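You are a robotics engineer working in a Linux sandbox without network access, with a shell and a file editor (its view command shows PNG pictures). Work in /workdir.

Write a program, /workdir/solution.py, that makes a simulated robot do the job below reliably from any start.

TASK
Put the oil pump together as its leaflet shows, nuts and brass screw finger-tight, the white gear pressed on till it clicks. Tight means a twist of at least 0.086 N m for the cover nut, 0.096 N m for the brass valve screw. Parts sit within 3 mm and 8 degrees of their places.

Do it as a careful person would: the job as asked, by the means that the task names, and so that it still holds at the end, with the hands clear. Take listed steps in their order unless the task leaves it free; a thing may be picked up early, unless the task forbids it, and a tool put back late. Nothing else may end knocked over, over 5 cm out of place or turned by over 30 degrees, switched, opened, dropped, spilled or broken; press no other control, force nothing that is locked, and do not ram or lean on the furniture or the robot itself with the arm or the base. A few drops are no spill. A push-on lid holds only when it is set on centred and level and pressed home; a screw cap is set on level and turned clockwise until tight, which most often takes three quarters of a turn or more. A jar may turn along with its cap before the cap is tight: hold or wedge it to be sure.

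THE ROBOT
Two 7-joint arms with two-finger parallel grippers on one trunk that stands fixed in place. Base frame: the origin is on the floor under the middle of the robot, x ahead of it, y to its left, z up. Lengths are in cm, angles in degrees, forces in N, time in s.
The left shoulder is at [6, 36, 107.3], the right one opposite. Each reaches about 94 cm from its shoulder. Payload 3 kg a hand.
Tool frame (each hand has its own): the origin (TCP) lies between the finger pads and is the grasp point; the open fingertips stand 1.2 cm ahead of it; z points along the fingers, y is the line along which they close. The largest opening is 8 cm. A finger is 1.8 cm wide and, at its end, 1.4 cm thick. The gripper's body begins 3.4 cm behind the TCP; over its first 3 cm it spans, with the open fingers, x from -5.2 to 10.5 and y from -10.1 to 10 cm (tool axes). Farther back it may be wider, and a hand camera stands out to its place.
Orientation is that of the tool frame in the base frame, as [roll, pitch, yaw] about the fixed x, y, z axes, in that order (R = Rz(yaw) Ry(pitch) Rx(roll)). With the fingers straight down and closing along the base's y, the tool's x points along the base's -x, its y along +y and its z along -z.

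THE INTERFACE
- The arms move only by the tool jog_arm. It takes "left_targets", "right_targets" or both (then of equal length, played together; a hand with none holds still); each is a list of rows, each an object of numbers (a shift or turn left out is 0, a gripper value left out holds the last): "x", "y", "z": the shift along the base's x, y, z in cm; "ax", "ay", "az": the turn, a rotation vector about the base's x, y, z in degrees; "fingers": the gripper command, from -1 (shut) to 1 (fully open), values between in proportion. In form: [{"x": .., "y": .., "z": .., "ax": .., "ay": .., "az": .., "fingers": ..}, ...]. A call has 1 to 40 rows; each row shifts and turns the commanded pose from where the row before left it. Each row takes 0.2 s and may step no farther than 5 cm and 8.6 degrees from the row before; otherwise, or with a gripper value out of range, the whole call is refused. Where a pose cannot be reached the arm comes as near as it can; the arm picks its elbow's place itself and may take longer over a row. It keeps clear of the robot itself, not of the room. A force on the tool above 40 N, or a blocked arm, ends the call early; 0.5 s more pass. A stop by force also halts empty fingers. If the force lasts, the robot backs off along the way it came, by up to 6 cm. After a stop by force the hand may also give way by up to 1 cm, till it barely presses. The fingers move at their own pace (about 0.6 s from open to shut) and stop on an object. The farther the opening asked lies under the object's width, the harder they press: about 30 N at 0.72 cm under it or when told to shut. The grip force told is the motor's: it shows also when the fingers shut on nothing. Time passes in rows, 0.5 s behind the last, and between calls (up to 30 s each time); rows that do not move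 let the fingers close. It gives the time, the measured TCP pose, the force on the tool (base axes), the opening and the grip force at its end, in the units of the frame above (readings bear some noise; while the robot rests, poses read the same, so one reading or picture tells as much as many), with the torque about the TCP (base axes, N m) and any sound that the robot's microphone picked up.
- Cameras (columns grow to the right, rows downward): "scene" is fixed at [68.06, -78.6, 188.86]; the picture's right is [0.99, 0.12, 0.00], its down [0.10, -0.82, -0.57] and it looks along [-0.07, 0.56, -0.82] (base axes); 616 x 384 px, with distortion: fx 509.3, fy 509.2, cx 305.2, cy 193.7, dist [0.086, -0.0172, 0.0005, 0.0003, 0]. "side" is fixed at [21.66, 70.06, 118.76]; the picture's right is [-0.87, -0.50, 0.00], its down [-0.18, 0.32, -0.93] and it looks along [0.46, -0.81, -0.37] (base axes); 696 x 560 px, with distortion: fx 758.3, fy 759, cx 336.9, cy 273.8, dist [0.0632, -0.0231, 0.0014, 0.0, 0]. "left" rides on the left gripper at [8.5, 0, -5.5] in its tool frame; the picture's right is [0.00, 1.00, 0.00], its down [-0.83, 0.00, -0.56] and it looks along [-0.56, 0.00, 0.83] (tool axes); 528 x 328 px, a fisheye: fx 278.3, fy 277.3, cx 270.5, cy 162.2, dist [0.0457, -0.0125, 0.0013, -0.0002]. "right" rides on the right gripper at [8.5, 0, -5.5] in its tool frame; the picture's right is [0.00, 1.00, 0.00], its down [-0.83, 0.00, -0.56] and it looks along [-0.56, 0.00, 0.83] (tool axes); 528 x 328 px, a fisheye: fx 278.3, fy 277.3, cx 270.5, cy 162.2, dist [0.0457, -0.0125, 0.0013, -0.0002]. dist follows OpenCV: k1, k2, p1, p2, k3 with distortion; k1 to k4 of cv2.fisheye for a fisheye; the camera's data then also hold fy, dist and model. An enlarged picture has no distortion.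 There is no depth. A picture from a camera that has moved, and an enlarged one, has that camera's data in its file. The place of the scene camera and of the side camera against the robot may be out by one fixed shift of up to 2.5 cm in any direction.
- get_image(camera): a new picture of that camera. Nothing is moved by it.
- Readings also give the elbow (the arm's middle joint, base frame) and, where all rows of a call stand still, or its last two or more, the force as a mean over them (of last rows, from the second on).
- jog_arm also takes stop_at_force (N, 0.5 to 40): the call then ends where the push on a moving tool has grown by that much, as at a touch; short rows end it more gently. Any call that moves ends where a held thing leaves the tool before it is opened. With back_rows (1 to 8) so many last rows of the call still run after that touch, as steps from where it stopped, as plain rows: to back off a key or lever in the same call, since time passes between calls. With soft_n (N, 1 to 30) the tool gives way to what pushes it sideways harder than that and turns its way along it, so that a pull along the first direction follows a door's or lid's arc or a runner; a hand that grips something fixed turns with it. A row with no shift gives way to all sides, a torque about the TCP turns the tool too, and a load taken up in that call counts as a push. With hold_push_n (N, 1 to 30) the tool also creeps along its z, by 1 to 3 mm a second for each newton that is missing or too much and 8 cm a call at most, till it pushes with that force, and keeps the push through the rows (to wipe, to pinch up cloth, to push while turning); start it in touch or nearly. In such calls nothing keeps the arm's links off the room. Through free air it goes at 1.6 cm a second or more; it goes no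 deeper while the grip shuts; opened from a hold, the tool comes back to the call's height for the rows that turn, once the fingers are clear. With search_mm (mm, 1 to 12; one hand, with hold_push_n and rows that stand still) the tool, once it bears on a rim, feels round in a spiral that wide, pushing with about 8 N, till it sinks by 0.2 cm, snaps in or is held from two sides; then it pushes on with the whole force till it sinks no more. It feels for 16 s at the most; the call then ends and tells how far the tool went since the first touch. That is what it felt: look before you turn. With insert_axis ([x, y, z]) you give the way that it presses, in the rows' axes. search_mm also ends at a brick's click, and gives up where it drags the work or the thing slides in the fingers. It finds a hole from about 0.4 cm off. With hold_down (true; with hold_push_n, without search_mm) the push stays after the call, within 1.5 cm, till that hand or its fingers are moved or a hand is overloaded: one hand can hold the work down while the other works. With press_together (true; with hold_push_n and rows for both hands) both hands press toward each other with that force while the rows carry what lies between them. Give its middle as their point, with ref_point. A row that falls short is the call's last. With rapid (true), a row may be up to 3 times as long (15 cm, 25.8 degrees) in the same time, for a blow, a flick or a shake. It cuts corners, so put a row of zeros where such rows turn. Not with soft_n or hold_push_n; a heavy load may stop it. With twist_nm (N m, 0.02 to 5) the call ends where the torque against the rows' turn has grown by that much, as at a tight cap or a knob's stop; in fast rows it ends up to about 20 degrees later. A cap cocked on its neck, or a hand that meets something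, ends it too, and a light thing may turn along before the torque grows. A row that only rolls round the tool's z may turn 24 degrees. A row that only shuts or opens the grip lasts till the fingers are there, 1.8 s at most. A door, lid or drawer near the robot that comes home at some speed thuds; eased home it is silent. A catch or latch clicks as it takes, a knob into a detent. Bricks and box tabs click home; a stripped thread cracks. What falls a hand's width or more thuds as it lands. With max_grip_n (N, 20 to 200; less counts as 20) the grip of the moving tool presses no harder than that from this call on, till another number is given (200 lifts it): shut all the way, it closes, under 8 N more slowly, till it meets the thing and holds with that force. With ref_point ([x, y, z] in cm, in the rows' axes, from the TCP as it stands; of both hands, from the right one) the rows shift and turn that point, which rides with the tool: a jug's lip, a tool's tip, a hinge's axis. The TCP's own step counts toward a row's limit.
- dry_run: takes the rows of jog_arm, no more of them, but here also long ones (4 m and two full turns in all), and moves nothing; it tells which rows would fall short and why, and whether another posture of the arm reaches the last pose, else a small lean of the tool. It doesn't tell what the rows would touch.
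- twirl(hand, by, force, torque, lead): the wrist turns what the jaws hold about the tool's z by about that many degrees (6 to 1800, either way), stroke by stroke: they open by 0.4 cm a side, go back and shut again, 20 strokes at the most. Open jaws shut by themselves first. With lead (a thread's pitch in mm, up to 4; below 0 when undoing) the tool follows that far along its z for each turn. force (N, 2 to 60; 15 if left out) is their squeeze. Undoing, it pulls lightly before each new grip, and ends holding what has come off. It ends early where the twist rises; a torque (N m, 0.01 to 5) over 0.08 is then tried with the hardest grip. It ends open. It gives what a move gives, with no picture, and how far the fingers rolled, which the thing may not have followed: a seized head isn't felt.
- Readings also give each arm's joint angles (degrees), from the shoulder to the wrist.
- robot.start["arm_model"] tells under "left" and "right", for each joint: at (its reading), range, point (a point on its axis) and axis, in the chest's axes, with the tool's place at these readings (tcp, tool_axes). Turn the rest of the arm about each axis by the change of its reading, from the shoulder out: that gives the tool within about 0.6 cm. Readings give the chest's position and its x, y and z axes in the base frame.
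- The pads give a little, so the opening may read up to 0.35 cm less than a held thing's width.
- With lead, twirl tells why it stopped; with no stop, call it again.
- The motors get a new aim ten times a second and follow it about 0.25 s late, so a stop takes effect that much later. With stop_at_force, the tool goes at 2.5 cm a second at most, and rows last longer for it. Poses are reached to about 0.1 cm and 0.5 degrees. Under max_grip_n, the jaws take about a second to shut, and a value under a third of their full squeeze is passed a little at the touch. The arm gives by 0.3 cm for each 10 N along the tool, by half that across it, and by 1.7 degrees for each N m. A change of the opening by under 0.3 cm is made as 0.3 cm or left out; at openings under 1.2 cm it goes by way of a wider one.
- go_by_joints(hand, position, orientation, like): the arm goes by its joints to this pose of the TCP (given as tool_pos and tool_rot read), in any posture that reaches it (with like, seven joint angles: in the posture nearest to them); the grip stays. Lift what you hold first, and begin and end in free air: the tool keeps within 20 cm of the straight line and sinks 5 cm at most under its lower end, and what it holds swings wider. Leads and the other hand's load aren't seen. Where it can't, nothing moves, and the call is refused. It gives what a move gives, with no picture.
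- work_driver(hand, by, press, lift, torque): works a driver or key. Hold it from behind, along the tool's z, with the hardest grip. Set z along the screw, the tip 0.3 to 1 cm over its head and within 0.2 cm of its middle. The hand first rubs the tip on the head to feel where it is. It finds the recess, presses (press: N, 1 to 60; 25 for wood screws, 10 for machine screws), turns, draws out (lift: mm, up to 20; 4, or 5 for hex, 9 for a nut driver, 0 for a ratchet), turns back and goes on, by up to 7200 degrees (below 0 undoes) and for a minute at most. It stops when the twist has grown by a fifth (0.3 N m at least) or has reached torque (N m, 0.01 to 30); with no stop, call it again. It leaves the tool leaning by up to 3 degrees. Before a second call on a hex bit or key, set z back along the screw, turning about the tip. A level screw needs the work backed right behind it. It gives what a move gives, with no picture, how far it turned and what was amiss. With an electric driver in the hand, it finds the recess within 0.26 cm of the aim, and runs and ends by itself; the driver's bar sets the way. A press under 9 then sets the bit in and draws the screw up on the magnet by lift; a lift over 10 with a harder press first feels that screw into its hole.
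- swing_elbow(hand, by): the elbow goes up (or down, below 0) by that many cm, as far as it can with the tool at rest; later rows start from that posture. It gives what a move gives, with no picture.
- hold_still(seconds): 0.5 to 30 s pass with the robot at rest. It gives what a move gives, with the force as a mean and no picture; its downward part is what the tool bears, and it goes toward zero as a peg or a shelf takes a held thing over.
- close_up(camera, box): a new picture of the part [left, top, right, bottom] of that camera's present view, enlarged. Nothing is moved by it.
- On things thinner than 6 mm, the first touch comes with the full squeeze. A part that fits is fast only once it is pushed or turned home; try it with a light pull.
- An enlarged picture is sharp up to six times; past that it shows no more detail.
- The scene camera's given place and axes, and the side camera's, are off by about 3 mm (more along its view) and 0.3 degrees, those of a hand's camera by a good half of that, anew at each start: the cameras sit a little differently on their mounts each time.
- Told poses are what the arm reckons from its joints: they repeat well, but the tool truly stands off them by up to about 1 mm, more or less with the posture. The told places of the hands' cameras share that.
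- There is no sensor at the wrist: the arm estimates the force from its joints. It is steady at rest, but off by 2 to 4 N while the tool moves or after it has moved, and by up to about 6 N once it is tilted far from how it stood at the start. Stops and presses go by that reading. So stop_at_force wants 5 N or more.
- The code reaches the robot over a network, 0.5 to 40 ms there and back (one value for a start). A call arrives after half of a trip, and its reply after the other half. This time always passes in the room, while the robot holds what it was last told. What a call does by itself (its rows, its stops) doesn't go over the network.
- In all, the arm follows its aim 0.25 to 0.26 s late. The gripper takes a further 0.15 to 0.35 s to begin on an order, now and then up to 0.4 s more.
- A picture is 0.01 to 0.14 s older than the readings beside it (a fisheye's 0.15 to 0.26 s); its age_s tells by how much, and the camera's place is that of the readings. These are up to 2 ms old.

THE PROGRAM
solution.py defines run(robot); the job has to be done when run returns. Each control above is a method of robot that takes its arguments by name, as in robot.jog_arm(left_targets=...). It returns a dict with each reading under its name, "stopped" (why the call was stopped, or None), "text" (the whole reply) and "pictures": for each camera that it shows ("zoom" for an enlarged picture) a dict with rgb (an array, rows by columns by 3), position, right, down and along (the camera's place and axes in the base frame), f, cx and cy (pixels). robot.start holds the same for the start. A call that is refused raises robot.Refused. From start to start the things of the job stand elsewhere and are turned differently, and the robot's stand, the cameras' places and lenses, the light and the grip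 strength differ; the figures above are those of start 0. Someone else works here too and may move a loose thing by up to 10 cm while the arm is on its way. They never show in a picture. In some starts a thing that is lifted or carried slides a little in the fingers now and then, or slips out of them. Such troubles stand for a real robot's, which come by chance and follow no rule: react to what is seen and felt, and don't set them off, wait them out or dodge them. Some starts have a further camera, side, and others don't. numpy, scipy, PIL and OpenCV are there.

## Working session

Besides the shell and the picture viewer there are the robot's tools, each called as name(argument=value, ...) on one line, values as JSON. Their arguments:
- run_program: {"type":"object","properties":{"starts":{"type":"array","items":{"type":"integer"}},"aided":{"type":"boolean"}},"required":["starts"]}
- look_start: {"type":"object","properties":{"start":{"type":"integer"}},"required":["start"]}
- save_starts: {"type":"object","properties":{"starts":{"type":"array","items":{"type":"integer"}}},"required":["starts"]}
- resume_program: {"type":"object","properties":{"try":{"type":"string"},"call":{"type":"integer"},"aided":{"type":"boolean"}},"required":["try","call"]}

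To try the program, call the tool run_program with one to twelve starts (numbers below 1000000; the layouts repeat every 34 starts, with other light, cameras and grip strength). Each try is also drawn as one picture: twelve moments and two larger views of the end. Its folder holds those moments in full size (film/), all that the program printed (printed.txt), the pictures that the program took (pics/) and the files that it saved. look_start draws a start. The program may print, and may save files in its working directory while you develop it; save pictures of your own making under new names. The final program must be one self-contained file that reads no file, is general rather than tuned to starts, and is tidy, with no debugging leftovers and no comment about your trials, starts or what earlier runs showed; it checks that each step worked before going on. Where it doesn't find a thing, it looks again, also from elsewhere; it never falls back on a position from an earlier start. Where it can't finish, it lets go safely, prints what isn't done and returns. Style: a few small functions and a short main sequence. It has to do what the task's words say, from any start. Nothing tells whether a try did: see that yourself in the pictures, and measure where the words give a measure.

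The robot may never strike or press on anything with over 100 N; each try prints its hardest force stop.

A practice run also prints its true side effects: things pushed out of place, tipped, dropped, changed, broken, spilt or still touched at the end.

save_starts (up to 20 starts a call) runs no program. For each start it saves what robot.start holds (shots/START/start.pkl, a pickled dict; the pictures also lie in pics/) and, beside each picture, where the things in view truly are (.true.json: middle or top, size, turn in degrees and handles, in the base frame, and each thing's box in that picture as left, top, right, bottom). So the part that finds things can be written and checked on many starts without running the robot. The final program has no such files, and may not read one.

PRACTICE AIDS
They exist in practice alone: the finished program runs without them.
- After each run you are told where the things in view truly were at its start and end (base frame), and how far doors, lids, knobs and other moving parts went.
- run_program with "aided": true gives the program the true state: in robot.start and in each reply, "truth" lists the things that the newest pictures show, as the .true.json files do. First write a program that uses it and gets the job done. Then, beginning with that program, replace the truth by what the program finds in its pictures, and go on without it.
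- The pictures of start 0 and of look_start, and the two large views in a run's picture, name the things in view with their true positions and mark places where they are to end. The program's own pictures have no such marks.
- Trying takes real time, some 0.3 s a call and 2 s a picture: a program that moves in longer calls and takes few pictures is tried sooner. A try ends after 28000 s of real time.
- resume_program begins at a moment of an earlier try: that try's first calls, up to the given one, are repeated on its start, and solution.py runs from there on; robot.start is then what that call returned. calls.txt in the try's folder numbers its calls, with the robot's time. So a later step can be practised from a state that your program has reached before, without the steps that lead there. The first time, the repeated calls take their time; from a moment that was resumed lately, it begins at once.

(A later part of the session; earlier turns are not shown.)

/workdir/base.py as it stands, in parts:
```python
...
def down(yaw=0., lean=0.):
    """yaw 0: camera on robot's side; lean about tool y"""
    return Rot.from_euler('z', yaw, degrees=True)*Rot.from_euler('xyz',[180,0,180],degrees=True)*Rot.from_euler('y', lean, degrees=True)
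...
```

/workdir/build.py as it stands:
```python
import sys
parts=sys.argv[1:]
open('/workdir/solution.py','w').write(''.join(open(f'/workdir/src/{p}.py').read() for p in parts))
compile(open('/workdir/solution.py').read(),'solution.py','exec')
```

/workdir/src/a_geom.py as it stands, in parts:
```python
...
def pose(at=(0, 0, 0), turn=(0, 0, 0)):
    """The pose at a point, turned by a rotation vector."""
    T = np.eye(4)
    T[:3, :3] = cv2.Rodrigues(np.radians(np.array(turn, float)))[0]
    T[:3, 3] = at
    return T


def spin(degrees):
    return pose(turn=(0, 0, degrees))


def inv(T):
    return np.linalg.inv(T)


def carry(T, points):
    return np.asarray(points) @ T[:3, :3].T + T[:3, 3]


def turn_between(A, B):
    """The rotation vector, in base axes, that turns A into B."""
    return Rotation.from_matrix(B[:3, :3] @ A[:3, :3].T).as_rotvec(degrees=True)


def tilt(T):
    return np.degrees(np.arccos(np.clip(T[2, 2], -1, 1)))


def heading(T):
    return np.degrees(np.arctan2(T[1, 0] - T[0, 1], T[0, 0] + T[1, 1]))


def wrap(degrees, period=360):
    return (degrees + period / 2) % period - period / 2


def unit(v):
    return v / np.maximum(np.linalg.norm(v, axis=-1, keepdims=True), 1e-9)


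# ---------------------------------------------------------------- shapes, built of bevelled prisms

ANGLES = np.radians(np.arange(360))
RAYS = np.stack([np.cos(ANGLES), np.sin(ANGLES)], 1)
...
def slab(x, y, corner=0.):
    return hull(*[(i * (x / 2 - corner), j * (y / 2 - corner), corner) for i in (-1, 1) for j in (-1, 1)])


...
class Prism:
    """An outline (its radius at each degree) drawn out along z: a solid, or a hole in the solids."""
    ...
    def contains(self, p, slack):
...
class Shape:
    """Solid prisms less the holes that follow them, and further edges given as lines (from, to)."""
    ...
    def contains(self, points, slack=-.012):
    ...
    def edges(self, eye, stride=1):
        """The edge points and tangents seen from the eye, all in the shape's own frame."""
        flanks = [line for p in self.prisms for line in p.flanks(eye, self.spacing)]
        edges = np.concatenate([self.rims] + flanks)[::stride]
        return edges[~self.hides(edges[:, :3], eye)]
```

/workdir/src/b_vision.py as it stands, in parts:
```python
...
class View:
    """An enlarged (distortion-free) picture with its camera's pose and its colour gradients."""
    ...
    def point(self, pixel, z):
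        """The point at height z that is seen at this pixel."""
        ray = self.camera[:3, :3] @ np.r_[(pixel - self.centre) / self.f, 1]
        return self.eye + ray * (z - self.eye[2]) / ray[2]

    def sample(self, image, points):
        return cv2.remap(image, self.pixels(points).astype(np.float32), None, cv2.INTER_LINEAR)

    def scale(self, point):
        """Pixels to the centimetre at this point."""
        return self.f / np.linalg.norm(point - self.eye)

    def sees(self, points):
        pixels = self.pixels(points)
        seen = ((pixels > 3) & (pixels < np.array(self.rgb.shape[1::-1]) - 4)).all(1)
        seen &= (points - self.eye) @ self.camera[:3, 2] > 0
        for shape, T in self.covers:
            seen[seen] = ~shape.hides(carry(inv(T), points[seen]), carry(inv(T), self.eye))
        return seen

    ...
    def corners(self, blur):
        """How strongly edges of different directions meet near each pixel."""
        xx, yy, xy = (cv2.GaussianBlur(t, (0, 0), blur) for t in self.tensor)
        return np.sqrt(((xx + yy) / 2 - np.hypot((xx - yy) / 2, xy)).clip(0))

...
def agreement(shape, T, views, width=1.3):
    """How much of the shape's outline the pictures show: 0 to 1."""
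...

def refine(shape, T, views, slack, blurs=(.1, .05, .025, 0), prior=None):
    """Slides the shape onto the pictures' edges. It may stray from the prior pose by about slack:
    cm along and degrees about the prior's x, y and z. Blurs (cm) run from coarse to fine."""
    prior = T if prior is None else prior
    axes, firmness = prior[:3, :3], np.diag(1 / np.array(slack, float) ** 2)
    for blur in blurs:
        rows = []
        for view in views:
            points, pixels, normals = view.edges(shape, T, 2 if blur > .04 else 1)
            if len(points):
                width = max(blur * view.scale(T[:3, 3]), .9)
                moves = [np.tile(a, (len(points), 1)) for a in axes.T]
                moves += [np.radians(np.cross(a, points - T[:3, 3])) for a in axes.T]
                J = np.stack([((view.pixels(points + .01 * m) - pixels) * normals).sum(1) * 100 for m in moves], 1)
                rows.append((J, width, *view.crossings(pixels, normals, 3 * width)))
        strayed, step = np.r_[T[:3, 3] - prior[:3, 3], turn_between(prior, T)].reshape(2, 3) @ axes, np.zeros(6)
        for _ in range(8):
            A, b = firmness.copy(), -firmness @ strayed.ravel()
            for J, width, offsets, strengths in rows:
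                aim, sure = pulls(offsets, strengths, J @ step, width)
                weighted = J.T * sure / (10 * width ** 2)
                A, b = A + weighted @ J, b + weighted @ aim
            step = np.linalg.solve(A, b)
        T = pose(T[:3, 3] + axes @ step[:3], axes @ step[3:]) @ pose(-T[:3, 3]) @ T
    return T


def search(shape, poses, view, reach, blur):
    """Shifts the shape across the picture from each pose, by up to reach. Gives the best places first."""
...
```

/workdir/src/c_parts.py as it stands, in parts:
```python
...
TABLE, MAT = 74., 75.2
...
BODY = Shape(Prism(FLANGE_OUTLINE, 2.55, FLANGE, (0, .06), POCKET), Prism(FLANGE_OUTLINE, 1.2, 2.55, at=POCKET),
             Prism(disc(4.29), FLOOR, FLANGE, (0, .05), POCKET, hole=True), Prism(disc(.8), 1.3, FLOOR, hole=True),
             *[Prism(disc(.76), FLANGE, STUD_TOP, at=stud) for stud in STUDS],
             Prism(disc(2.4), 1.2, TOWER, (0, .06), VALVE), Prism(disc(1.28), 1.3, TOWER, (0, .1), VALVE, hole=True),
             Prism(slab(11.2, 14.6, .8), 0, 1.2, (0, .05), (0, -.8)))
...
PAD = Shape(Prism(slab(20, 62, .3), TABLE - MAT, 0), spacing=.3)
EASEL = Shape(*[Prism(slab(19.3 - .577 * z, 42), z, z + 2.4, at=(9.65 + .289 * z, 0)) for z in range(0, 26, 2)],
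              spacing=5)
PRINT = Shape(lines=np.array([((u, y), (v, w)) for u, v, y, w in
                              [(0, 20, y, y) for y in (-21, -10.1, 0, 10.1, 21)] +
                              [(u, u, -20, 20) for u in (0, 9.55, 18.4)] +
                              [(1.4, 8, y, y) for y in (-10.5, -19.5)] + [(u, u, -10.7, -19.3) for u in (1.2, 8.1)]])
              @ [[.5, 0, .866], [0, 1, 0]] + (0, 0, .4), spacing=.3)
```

View /workdir/v/a.png

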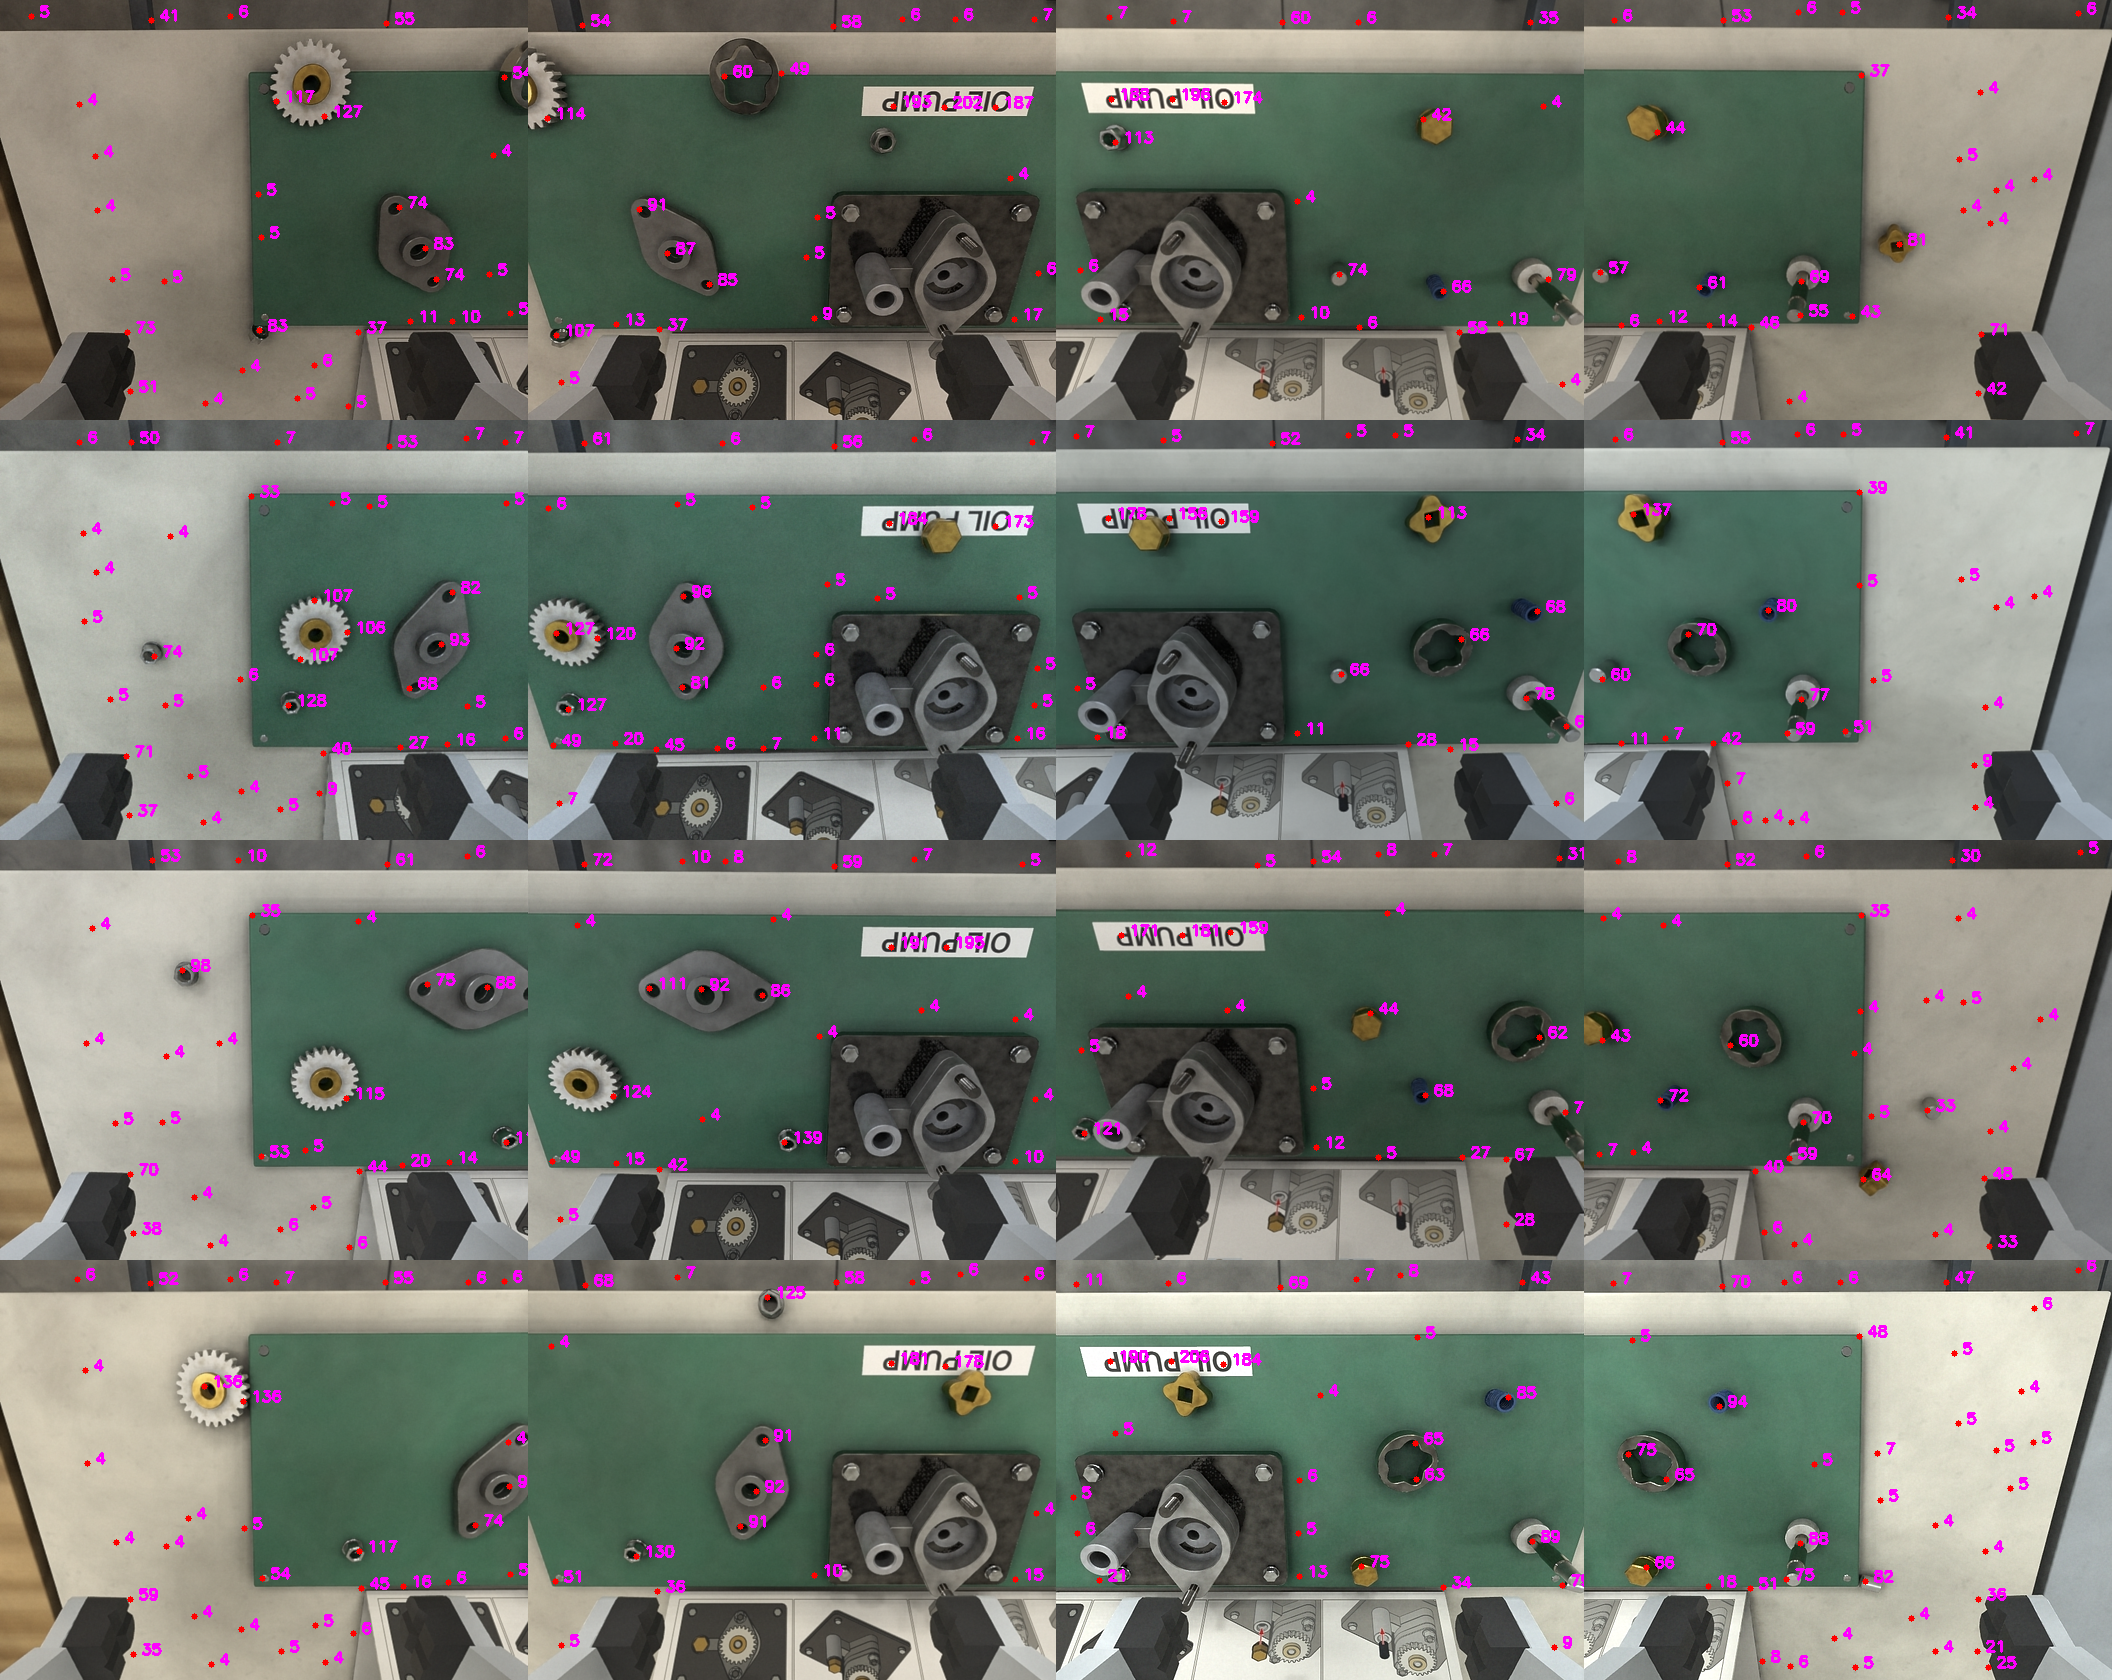

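```bash
cd /workdir; python3 - <<'E'
s=open('src/a_geom.py').read()
s=s.replace('''def carry(T, points):
    return np.asarray(points) @ T[:3, :3].T + T[:3, 3]
''','''def carry(T, points):
    """The points as they lie when their frame is at the pose, or at each of many poses."""
    return np.asarray(points) @ T[..., :3, :3].swapaxes(-1, -2) + (T[:3, 3] if T.ndim == 2 else T[:, None, :3, 3])
''')
s=s.replace("np.clip(T[2, 2], -1, 1)","np.clip(T[..., 2, 2], -1, 1)")
s=s.replace("np.arctan2(T[1, 0] - T[0, 1], T[0, 0] + T[1, 1])","np.arctan2(T[..., 1, 0] - T[..., 0, 1], T[..., 0, 0] + T[..., 1, 1])")
s=s.replace('''

# ---------------------------------------------------------------- shapes''','''

def lattice(*axes):
    return np.stack(np.meshgrid(*axes, indexing='ij'), -1)


# ---------------------------------------------------------------- shapes''')
open('src/a_geom.py','w').write(s)
E
cat > src/d_motion.py <<'E'


# ---------------------------------------------------------------- the hands

DOWN = pose(turn=(0, 180, 0))
CAMERA = np.array([[0, -.827, -.5622, 8.5], [1, 0, 0, 0], [0, -.5622, .827, -5.52], [0, 0, 0, 1]])
TIP = 1.15
FINGER_LINES = np.array([((.66, .15, 1.125), (.66, 1.3, 1.125)), ((.87, .95, -.5), (.87, .95, .65)),
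                         ((-.8, .83, -.58), (.8, .83, -.58)), ((-.87, .1, -.57), (-.87, .7, -.57)),
                         ((.87, 1.435, -.5), (.87, 1.435, .65))])


class Trouble(Exception):
    """A step did not go as it should."""


def tool_at(point, yaw, lean=0):
    """The tool pointing down. At yaw 0 its camera is on the robot's side; lean tips the fingers away from it."""
    return pose(point) @ spin(yaw) @ DOWN @ pose(turn=(0, -lean, 0))


def glide(A, B, step):
    """Tool poses from A (left out) to B, a step apart, whose yaw never goes round by the back."""
    def numbers(T):
        yaw = heading(T @ DOWN)
        return np.r_[T[:3, 3], turn_between(spin(yaw) @ DOWN, T), yaw]
    start, change = numbers(A), numbers(B) - numbers(A)
    count = int(max(np.linalg.norm(change[:3]) / step, (np.linalg.norm(change[3:6]) + abs(change[6])) / 8)) + 1
    return [pose(n[:3], n[3:6]) @ spin(n[6]) @ DOWN for n in np.linspace(start, start + change, count + 1)[1:]]


def jaws(width):
    """The fingers at this opening and the palm, as far as they hide things from the hand's camera."""
    return Shape(*[Prism(slab(1.8, thick), z0, z1, at=(0, side * (width + thick) / 2)) for side in (1, -1)
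                   for thick, z0, z1 in ((1.45, -.6, TIP), (2.1, -2, -.6), (2.8, -3.4, -2))],
                 Prism(slab(4.2, 20), -5, -3.3), spacing=.5)


class Hand:
    def __init__(self, robot, side):
        self.robot, self.side, self.sign = robot, side, 1 if side == 'left' else -1
        self.take(robot.hold_still(seconds=.5))
        self.aim, self.mount = self.pose, CAMERA
        self.lens = robot.get_image(camera=side)['pictures'][side]
        self.home = tool_at((42, 45 * self.sign, 105), 0)

    def take(self, reply):
        at, angles, self.width = (reply[f'{self.side}_{name}'] for name in ('tool_pos', 'tool_rot', 'gripper_width'))
        self.pose = pose(at, Rotation.from_euler('xyz', angles, True).as_rotvec(True))
        self.reply = reply

    def spare(self, tools):
        """By how much the arm could stretch beyond these poses; below zero also where the wrist can't turn so."""
        out = tools[..., :3, 3] - 20.7 * tools[..., :3, 2] - (6, 36 * self.sign, 107.3)
        along = (out * tools[..., :3, 2]).sum(-1)
        spare = 71.9 - np.hypot(along, np.sqrt((out ** 2).sum(-1) - along ** 2) - 8.8)
        yaw = heading(tools @ DOWN)
        roll = self.sign * (yaw - np.degrees(np.arctan2(out[..., 1], out[..., 0])))
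        return np.where((roll > -170) & (roll < 108) & (np.abs(yaw) < 170), spare, -9)

    def jog(self, rows, **options):
        self.take(self.robot.jog_arm(**{self.side + '_targets': rows}, **options))
        return not self.reply['stopped']

    def rest(self):
        self.take(self.robot.hold_still(seconds=.5))

    def move(self, *stops, step=3, free=True, **options):
        """Goes by way of the stops. In free air it starts from where it is, in touch from where it was told to be."""
        path = [self.pose if free else self.aim]
        for stop in stops:
            path += glide(path[-1], stop, step)
        rows = [dict(zip(('x', 'y', 'z', 'ax', 'ay', 'az'), np.r_[B[:3, 3] - A[:3, 3], turn_between(A, B)].tolist()))
                for A, B in zip(path, path[1:])]
        done = all(self.jog(rows[first:first + 40], **options) for first in range(0, len(rows), 40))
        self.aim = path[-1] if done else self.pose
        return done

    def fingers(self, opening, **options):
        self.jog([{'fingers': min(opening, 8) / 4 - 1}], **options)

    def look(self, point, radius, covers=()):
        """An enlarged picture of what lies within the radius of the point."""
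        camera, lens = self.pose @ self.mount, self.lens
        p = carry(inv(camera), point)
        off = np.arctan2(np.hypot(*p[:2]), p[2])
        middle = (lens['cx'], lens['cy']) + lens['f'] * off * (1 + lens['dist'][0] * off ** 2) * unit(p[:2])
        half = max(lens['f'] * radius / np.linalg.norm(p), 44)
        size = np.array(lens['rgb'].shape[1::-1])
        box = np.r_[(middle - half).clip(0, size - 30), (middle + half).clip(30, size)].astype(int).tolist()
        picture = self.robot.close_up(camera=self.side, box=box)['pictures']['zoom']
        return View(picture, camera, [(jaws(self.width), self.pose), *covers])

    def calibrate(self):
        """Finds how the camera really sits, from where it sees the open fingers."""
        views = [self.look(carry(self.pose, (0, side * 4.7, .3)), 2.2) for side in (-1, 1)]
        lines = [(line + (0, self.width / 2, 0)) * (1, side, 1) for line in FINGER_LINES for side in (1, -1)]
        for view in views:
            view.covers = []
        seen = refine(Shape(lines=lines, spacing=.03), self.pose, views, (.25, .25, .25, .2, .2, .2), .2)
        self.mount = inv(seen) @ self.pose @ self.mount
E
python3 - <<'E'
s=open('/workdir/src/b_vision.py').read()
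s=s.replace('''def refine(shape, T, views, slack, blurs=(.1, .05, .025, 0), prior=None):
    """Slides the shape onto the pictures' edges. It may stray from the prior pose by about slack:
    cm along and degrees about the prior's x, y and z. Blurs (cm) run from coarse to fine."""''','''def refine(shape, T, views, slack, coarse=.1, prior=None):
    """Slides the shape onto the pictures' edges, which at first draw it from about coarse (cm). It may
    stray from the prior pose by about slack: cm along and degrees about the prior's x, y and z."""''')
s=s.replace("    for blur in blurs:\n","    for blur in [coarse / 2 ** k for k in range(5) if coarse / 2 ** k > .02] + [0]:\n")
open('/workdir/src/b_vision.py','w').write(s)
E
cat > src/t_common.py <<'E'


import pickle, time, re
np.set_printoptions(precision=3, suppress=True, linewidth=160)
N=[0]
def keep(view,name,items=(),**k):
    im=view.rgb[:,:,::-1].copy()
    for shape,T in items:
        _,px,_=view.edges(shape,T)
        for u in px:
            cv2.circle(im,tuple(np.rint(u*8).astype(int).tolist()),5,(0,0,255),-1,cv2.LINE_AA,3)
    N[0]+=1
    if items: cv2.imwrite('%03d_%s.jpg'%(N[0],name),im)
    pickle.dump(dict(png=cv2.imencode('.png',view.rgb)[1],f=view.f,cx=view.centre[0],cy=view.centre[1],camera=view.camera,poses=[T for s,T in items],**k),open('%03d_%s.pkl'%(N[0],name),'wb'))
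def P(T): return '%s yaw %.1f tilt %.1f'%(T[:3,3].round(3),heading(T),tilt(T))
class Spy:
    def __init__(s,robot): s.r=robot; s.start=robot.start; s.Refused=robot.Refused; s.n=0; s.h='left'; s.loud=False; s.truth=robot.start.get('truth')
    def __getattr__(s,name):
        def call(**k):
            r=getattr(s.r,name)(**k); s.n+=1
            if r.get('truth'): s.truth=r['truth']
            extra=[l for l in r['text'].split('\n') if not re.match(r'(t|left_|right_|chest)[a-z_ ]*:',l) and l.strip() and 'joints allow' not in l]
            if name not in('close_up','get_image') and (extra or s.loud):
                s.h=h='left' if 'left_targets' in k or k.get('hand')=='left' else 'right' if name!='hold_still' else s.h
                print('   #%d %s t=%s'%(s.n,name,r.get('t')),{a:b for a,b in k.items() if 'targets' not in a},r.get(h+'_tool_pos'),r.get(h+'_wrist_force'),r.get(h+'_torque'),r.get(h+'_gripper_width'),extra,[q for q in r if not re.match('left|right|chest|t$|text|stopped|pictures|truth',q)])
            return r
        return call
E
cat > src/t5.py <<'E'

def viewpoint(eye, yaw=0, lean=-5):
    return pose(eye) @ tool_at((0, 0, 0), yaw, lean) @ pose(-CAMERA[:3, 3])
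def find_mat(view):
    points=lattice(np.arange(40,100,.25),np.arange(-60,50,.25),MAT)[:,:,0]
    r,g,b=np.moveaxis(cv2.blur(view.sample(view.rgb,points),(3,3))+1.,2,0)
    green=((g>1.25*r)&(g>1.1*b)).astype(np.uint8)
    green=cv2.morphologyEx(green,cv2.MORPH_OPEN,np.ones((3,3)))
    _,labels,stats,_=cv2.connectedComponentsWithStats(green)
    big=np.isin(labels,1+np.flatnonzero(stats[1:,4]>1000))
    centre,sides,angle=cv2.minAreaRect(points[big][:,:2].astype(np.float32))
    T=pose((*centre,MAT),(0,0,wrap(angle,90)))
    T1=refine(PAD,T,[view],(1,1,.02,.05,.05,2),.6)
    inside=PAD.contains(carry(inv(T1),points.reshape(-1,3)),.1).reshape(green.shape)
    depth=cv2.distanceTransform((inside&(green==0)).astype(np.uint8),cv2.DIST_L2,3)
    return T1,sides,points.reshape(-1,3)[depth.argmax()]
def spots(view,M):
    points=carry(M,lattice(np.arange(-12.3,20,.2),np.arange(-44,44,.2),0)[:,:,0])
    free=view.sees(points.reshape(-1,3)+(0,0,.05)).reshape(points.shape[:2]).astype(np.uint8)
    free=cv2.erode(free,np.ones((11,11)))
    strength=view.sample(view.corners(.35*view.scale(M[:3,3]*(1,0,1)+view.eye*(0,1,0))),points)*free
    peak=(strength==cv2.dilate(strength,np.ones((15,15))))&(strength>.2)
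    o=np.argsort(-strength[peak])
    return points[peak][o],strength[peak][o]
def run(robot):
    t0=time.time()
    robot=Spy(robot); L,R=Hand(robot,'left'),Hand(robot,'right')
    for h in (L,R):
        h.move(h.home,step=4.5); h.rest(); h.calibrate(); print('mount',h.side,(h.mount@inv(CAMERA))[:3,3],turn_between(CAMERA,h.mount))
    R.move(viewpoint((40,-6,113),0,8),step=4.5); R.rest()
    v=R.look(np.array((72,-5,75.)),45)
    M,sides,p=find_mat(v)
    Bs=search(BODY,[pose(p)@spin(a) for a in range(0,360,6)],v,4,.3)
    B=max([refine(BODY,B,[v],(1,1,.03,.1,.1,5),.4) for B in Bs[:3]],key=lambda B:agreement(BODY,B,[v]))
    Ls=search(PRINT,[M@pose((11,y,TABLE-MAT),(0,0,a)) for y in (-4,0,4) for a in (-3,0,3)],v,2.5,.3)
    E=max([refine(PRINT,B,[v],(1,1,.03,.1,.1,3),.4) for B in Ls[:3]],key=lambda B:agreement(PRINT,B,[v]))
    keep(v,'wide',[(PAD,M),(BODY,B),(PRINT,E)])
    for s,T in ((PAD,M),(BODY,B),(PRINT,E)): print(P(T),agreement(s,T,[v]))
    hand=R
    for y in (-30,-10,10,30):
        T=viewpoint(carry(M,(-10,y,25)))
        h=max((L,R),key=lambda h:h.spare(T))
        if h is not hand: hand.move(hand.home,step=4.5); hand=h
        hand.move(T,step=4.5); hand.rest()
        print(hand.side,hand.spare(T),hand.pose[:3,3]-T[:3,3])
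        v=hand.look(carry(M,(2,y,0)),16,[(BODY,B),(EASEL,E)])
        keep(v,'sv',tool=hand.pose,M=M,B=B,E=E)
        done=[]
        for p,st in zip(*spots(v,M)):
            dy=carry(inv(M),p)[1]-y
            if abs(dy)>10.5 and not (abs(y)==30 and dy*y>0): continue
            if any(np.linalg.norm(p-q)<3 for q in done): continue
            done.append(p)
            keep(hand.look(p,6),'z',tool=hand.pose,M=M,B=B,E=E,p=p,st=st)
    print('time',time.time()-t0)
E
python3 build.py a_geom b_vision c_parts d_motion t_common t5
```

```text
(no output)
```

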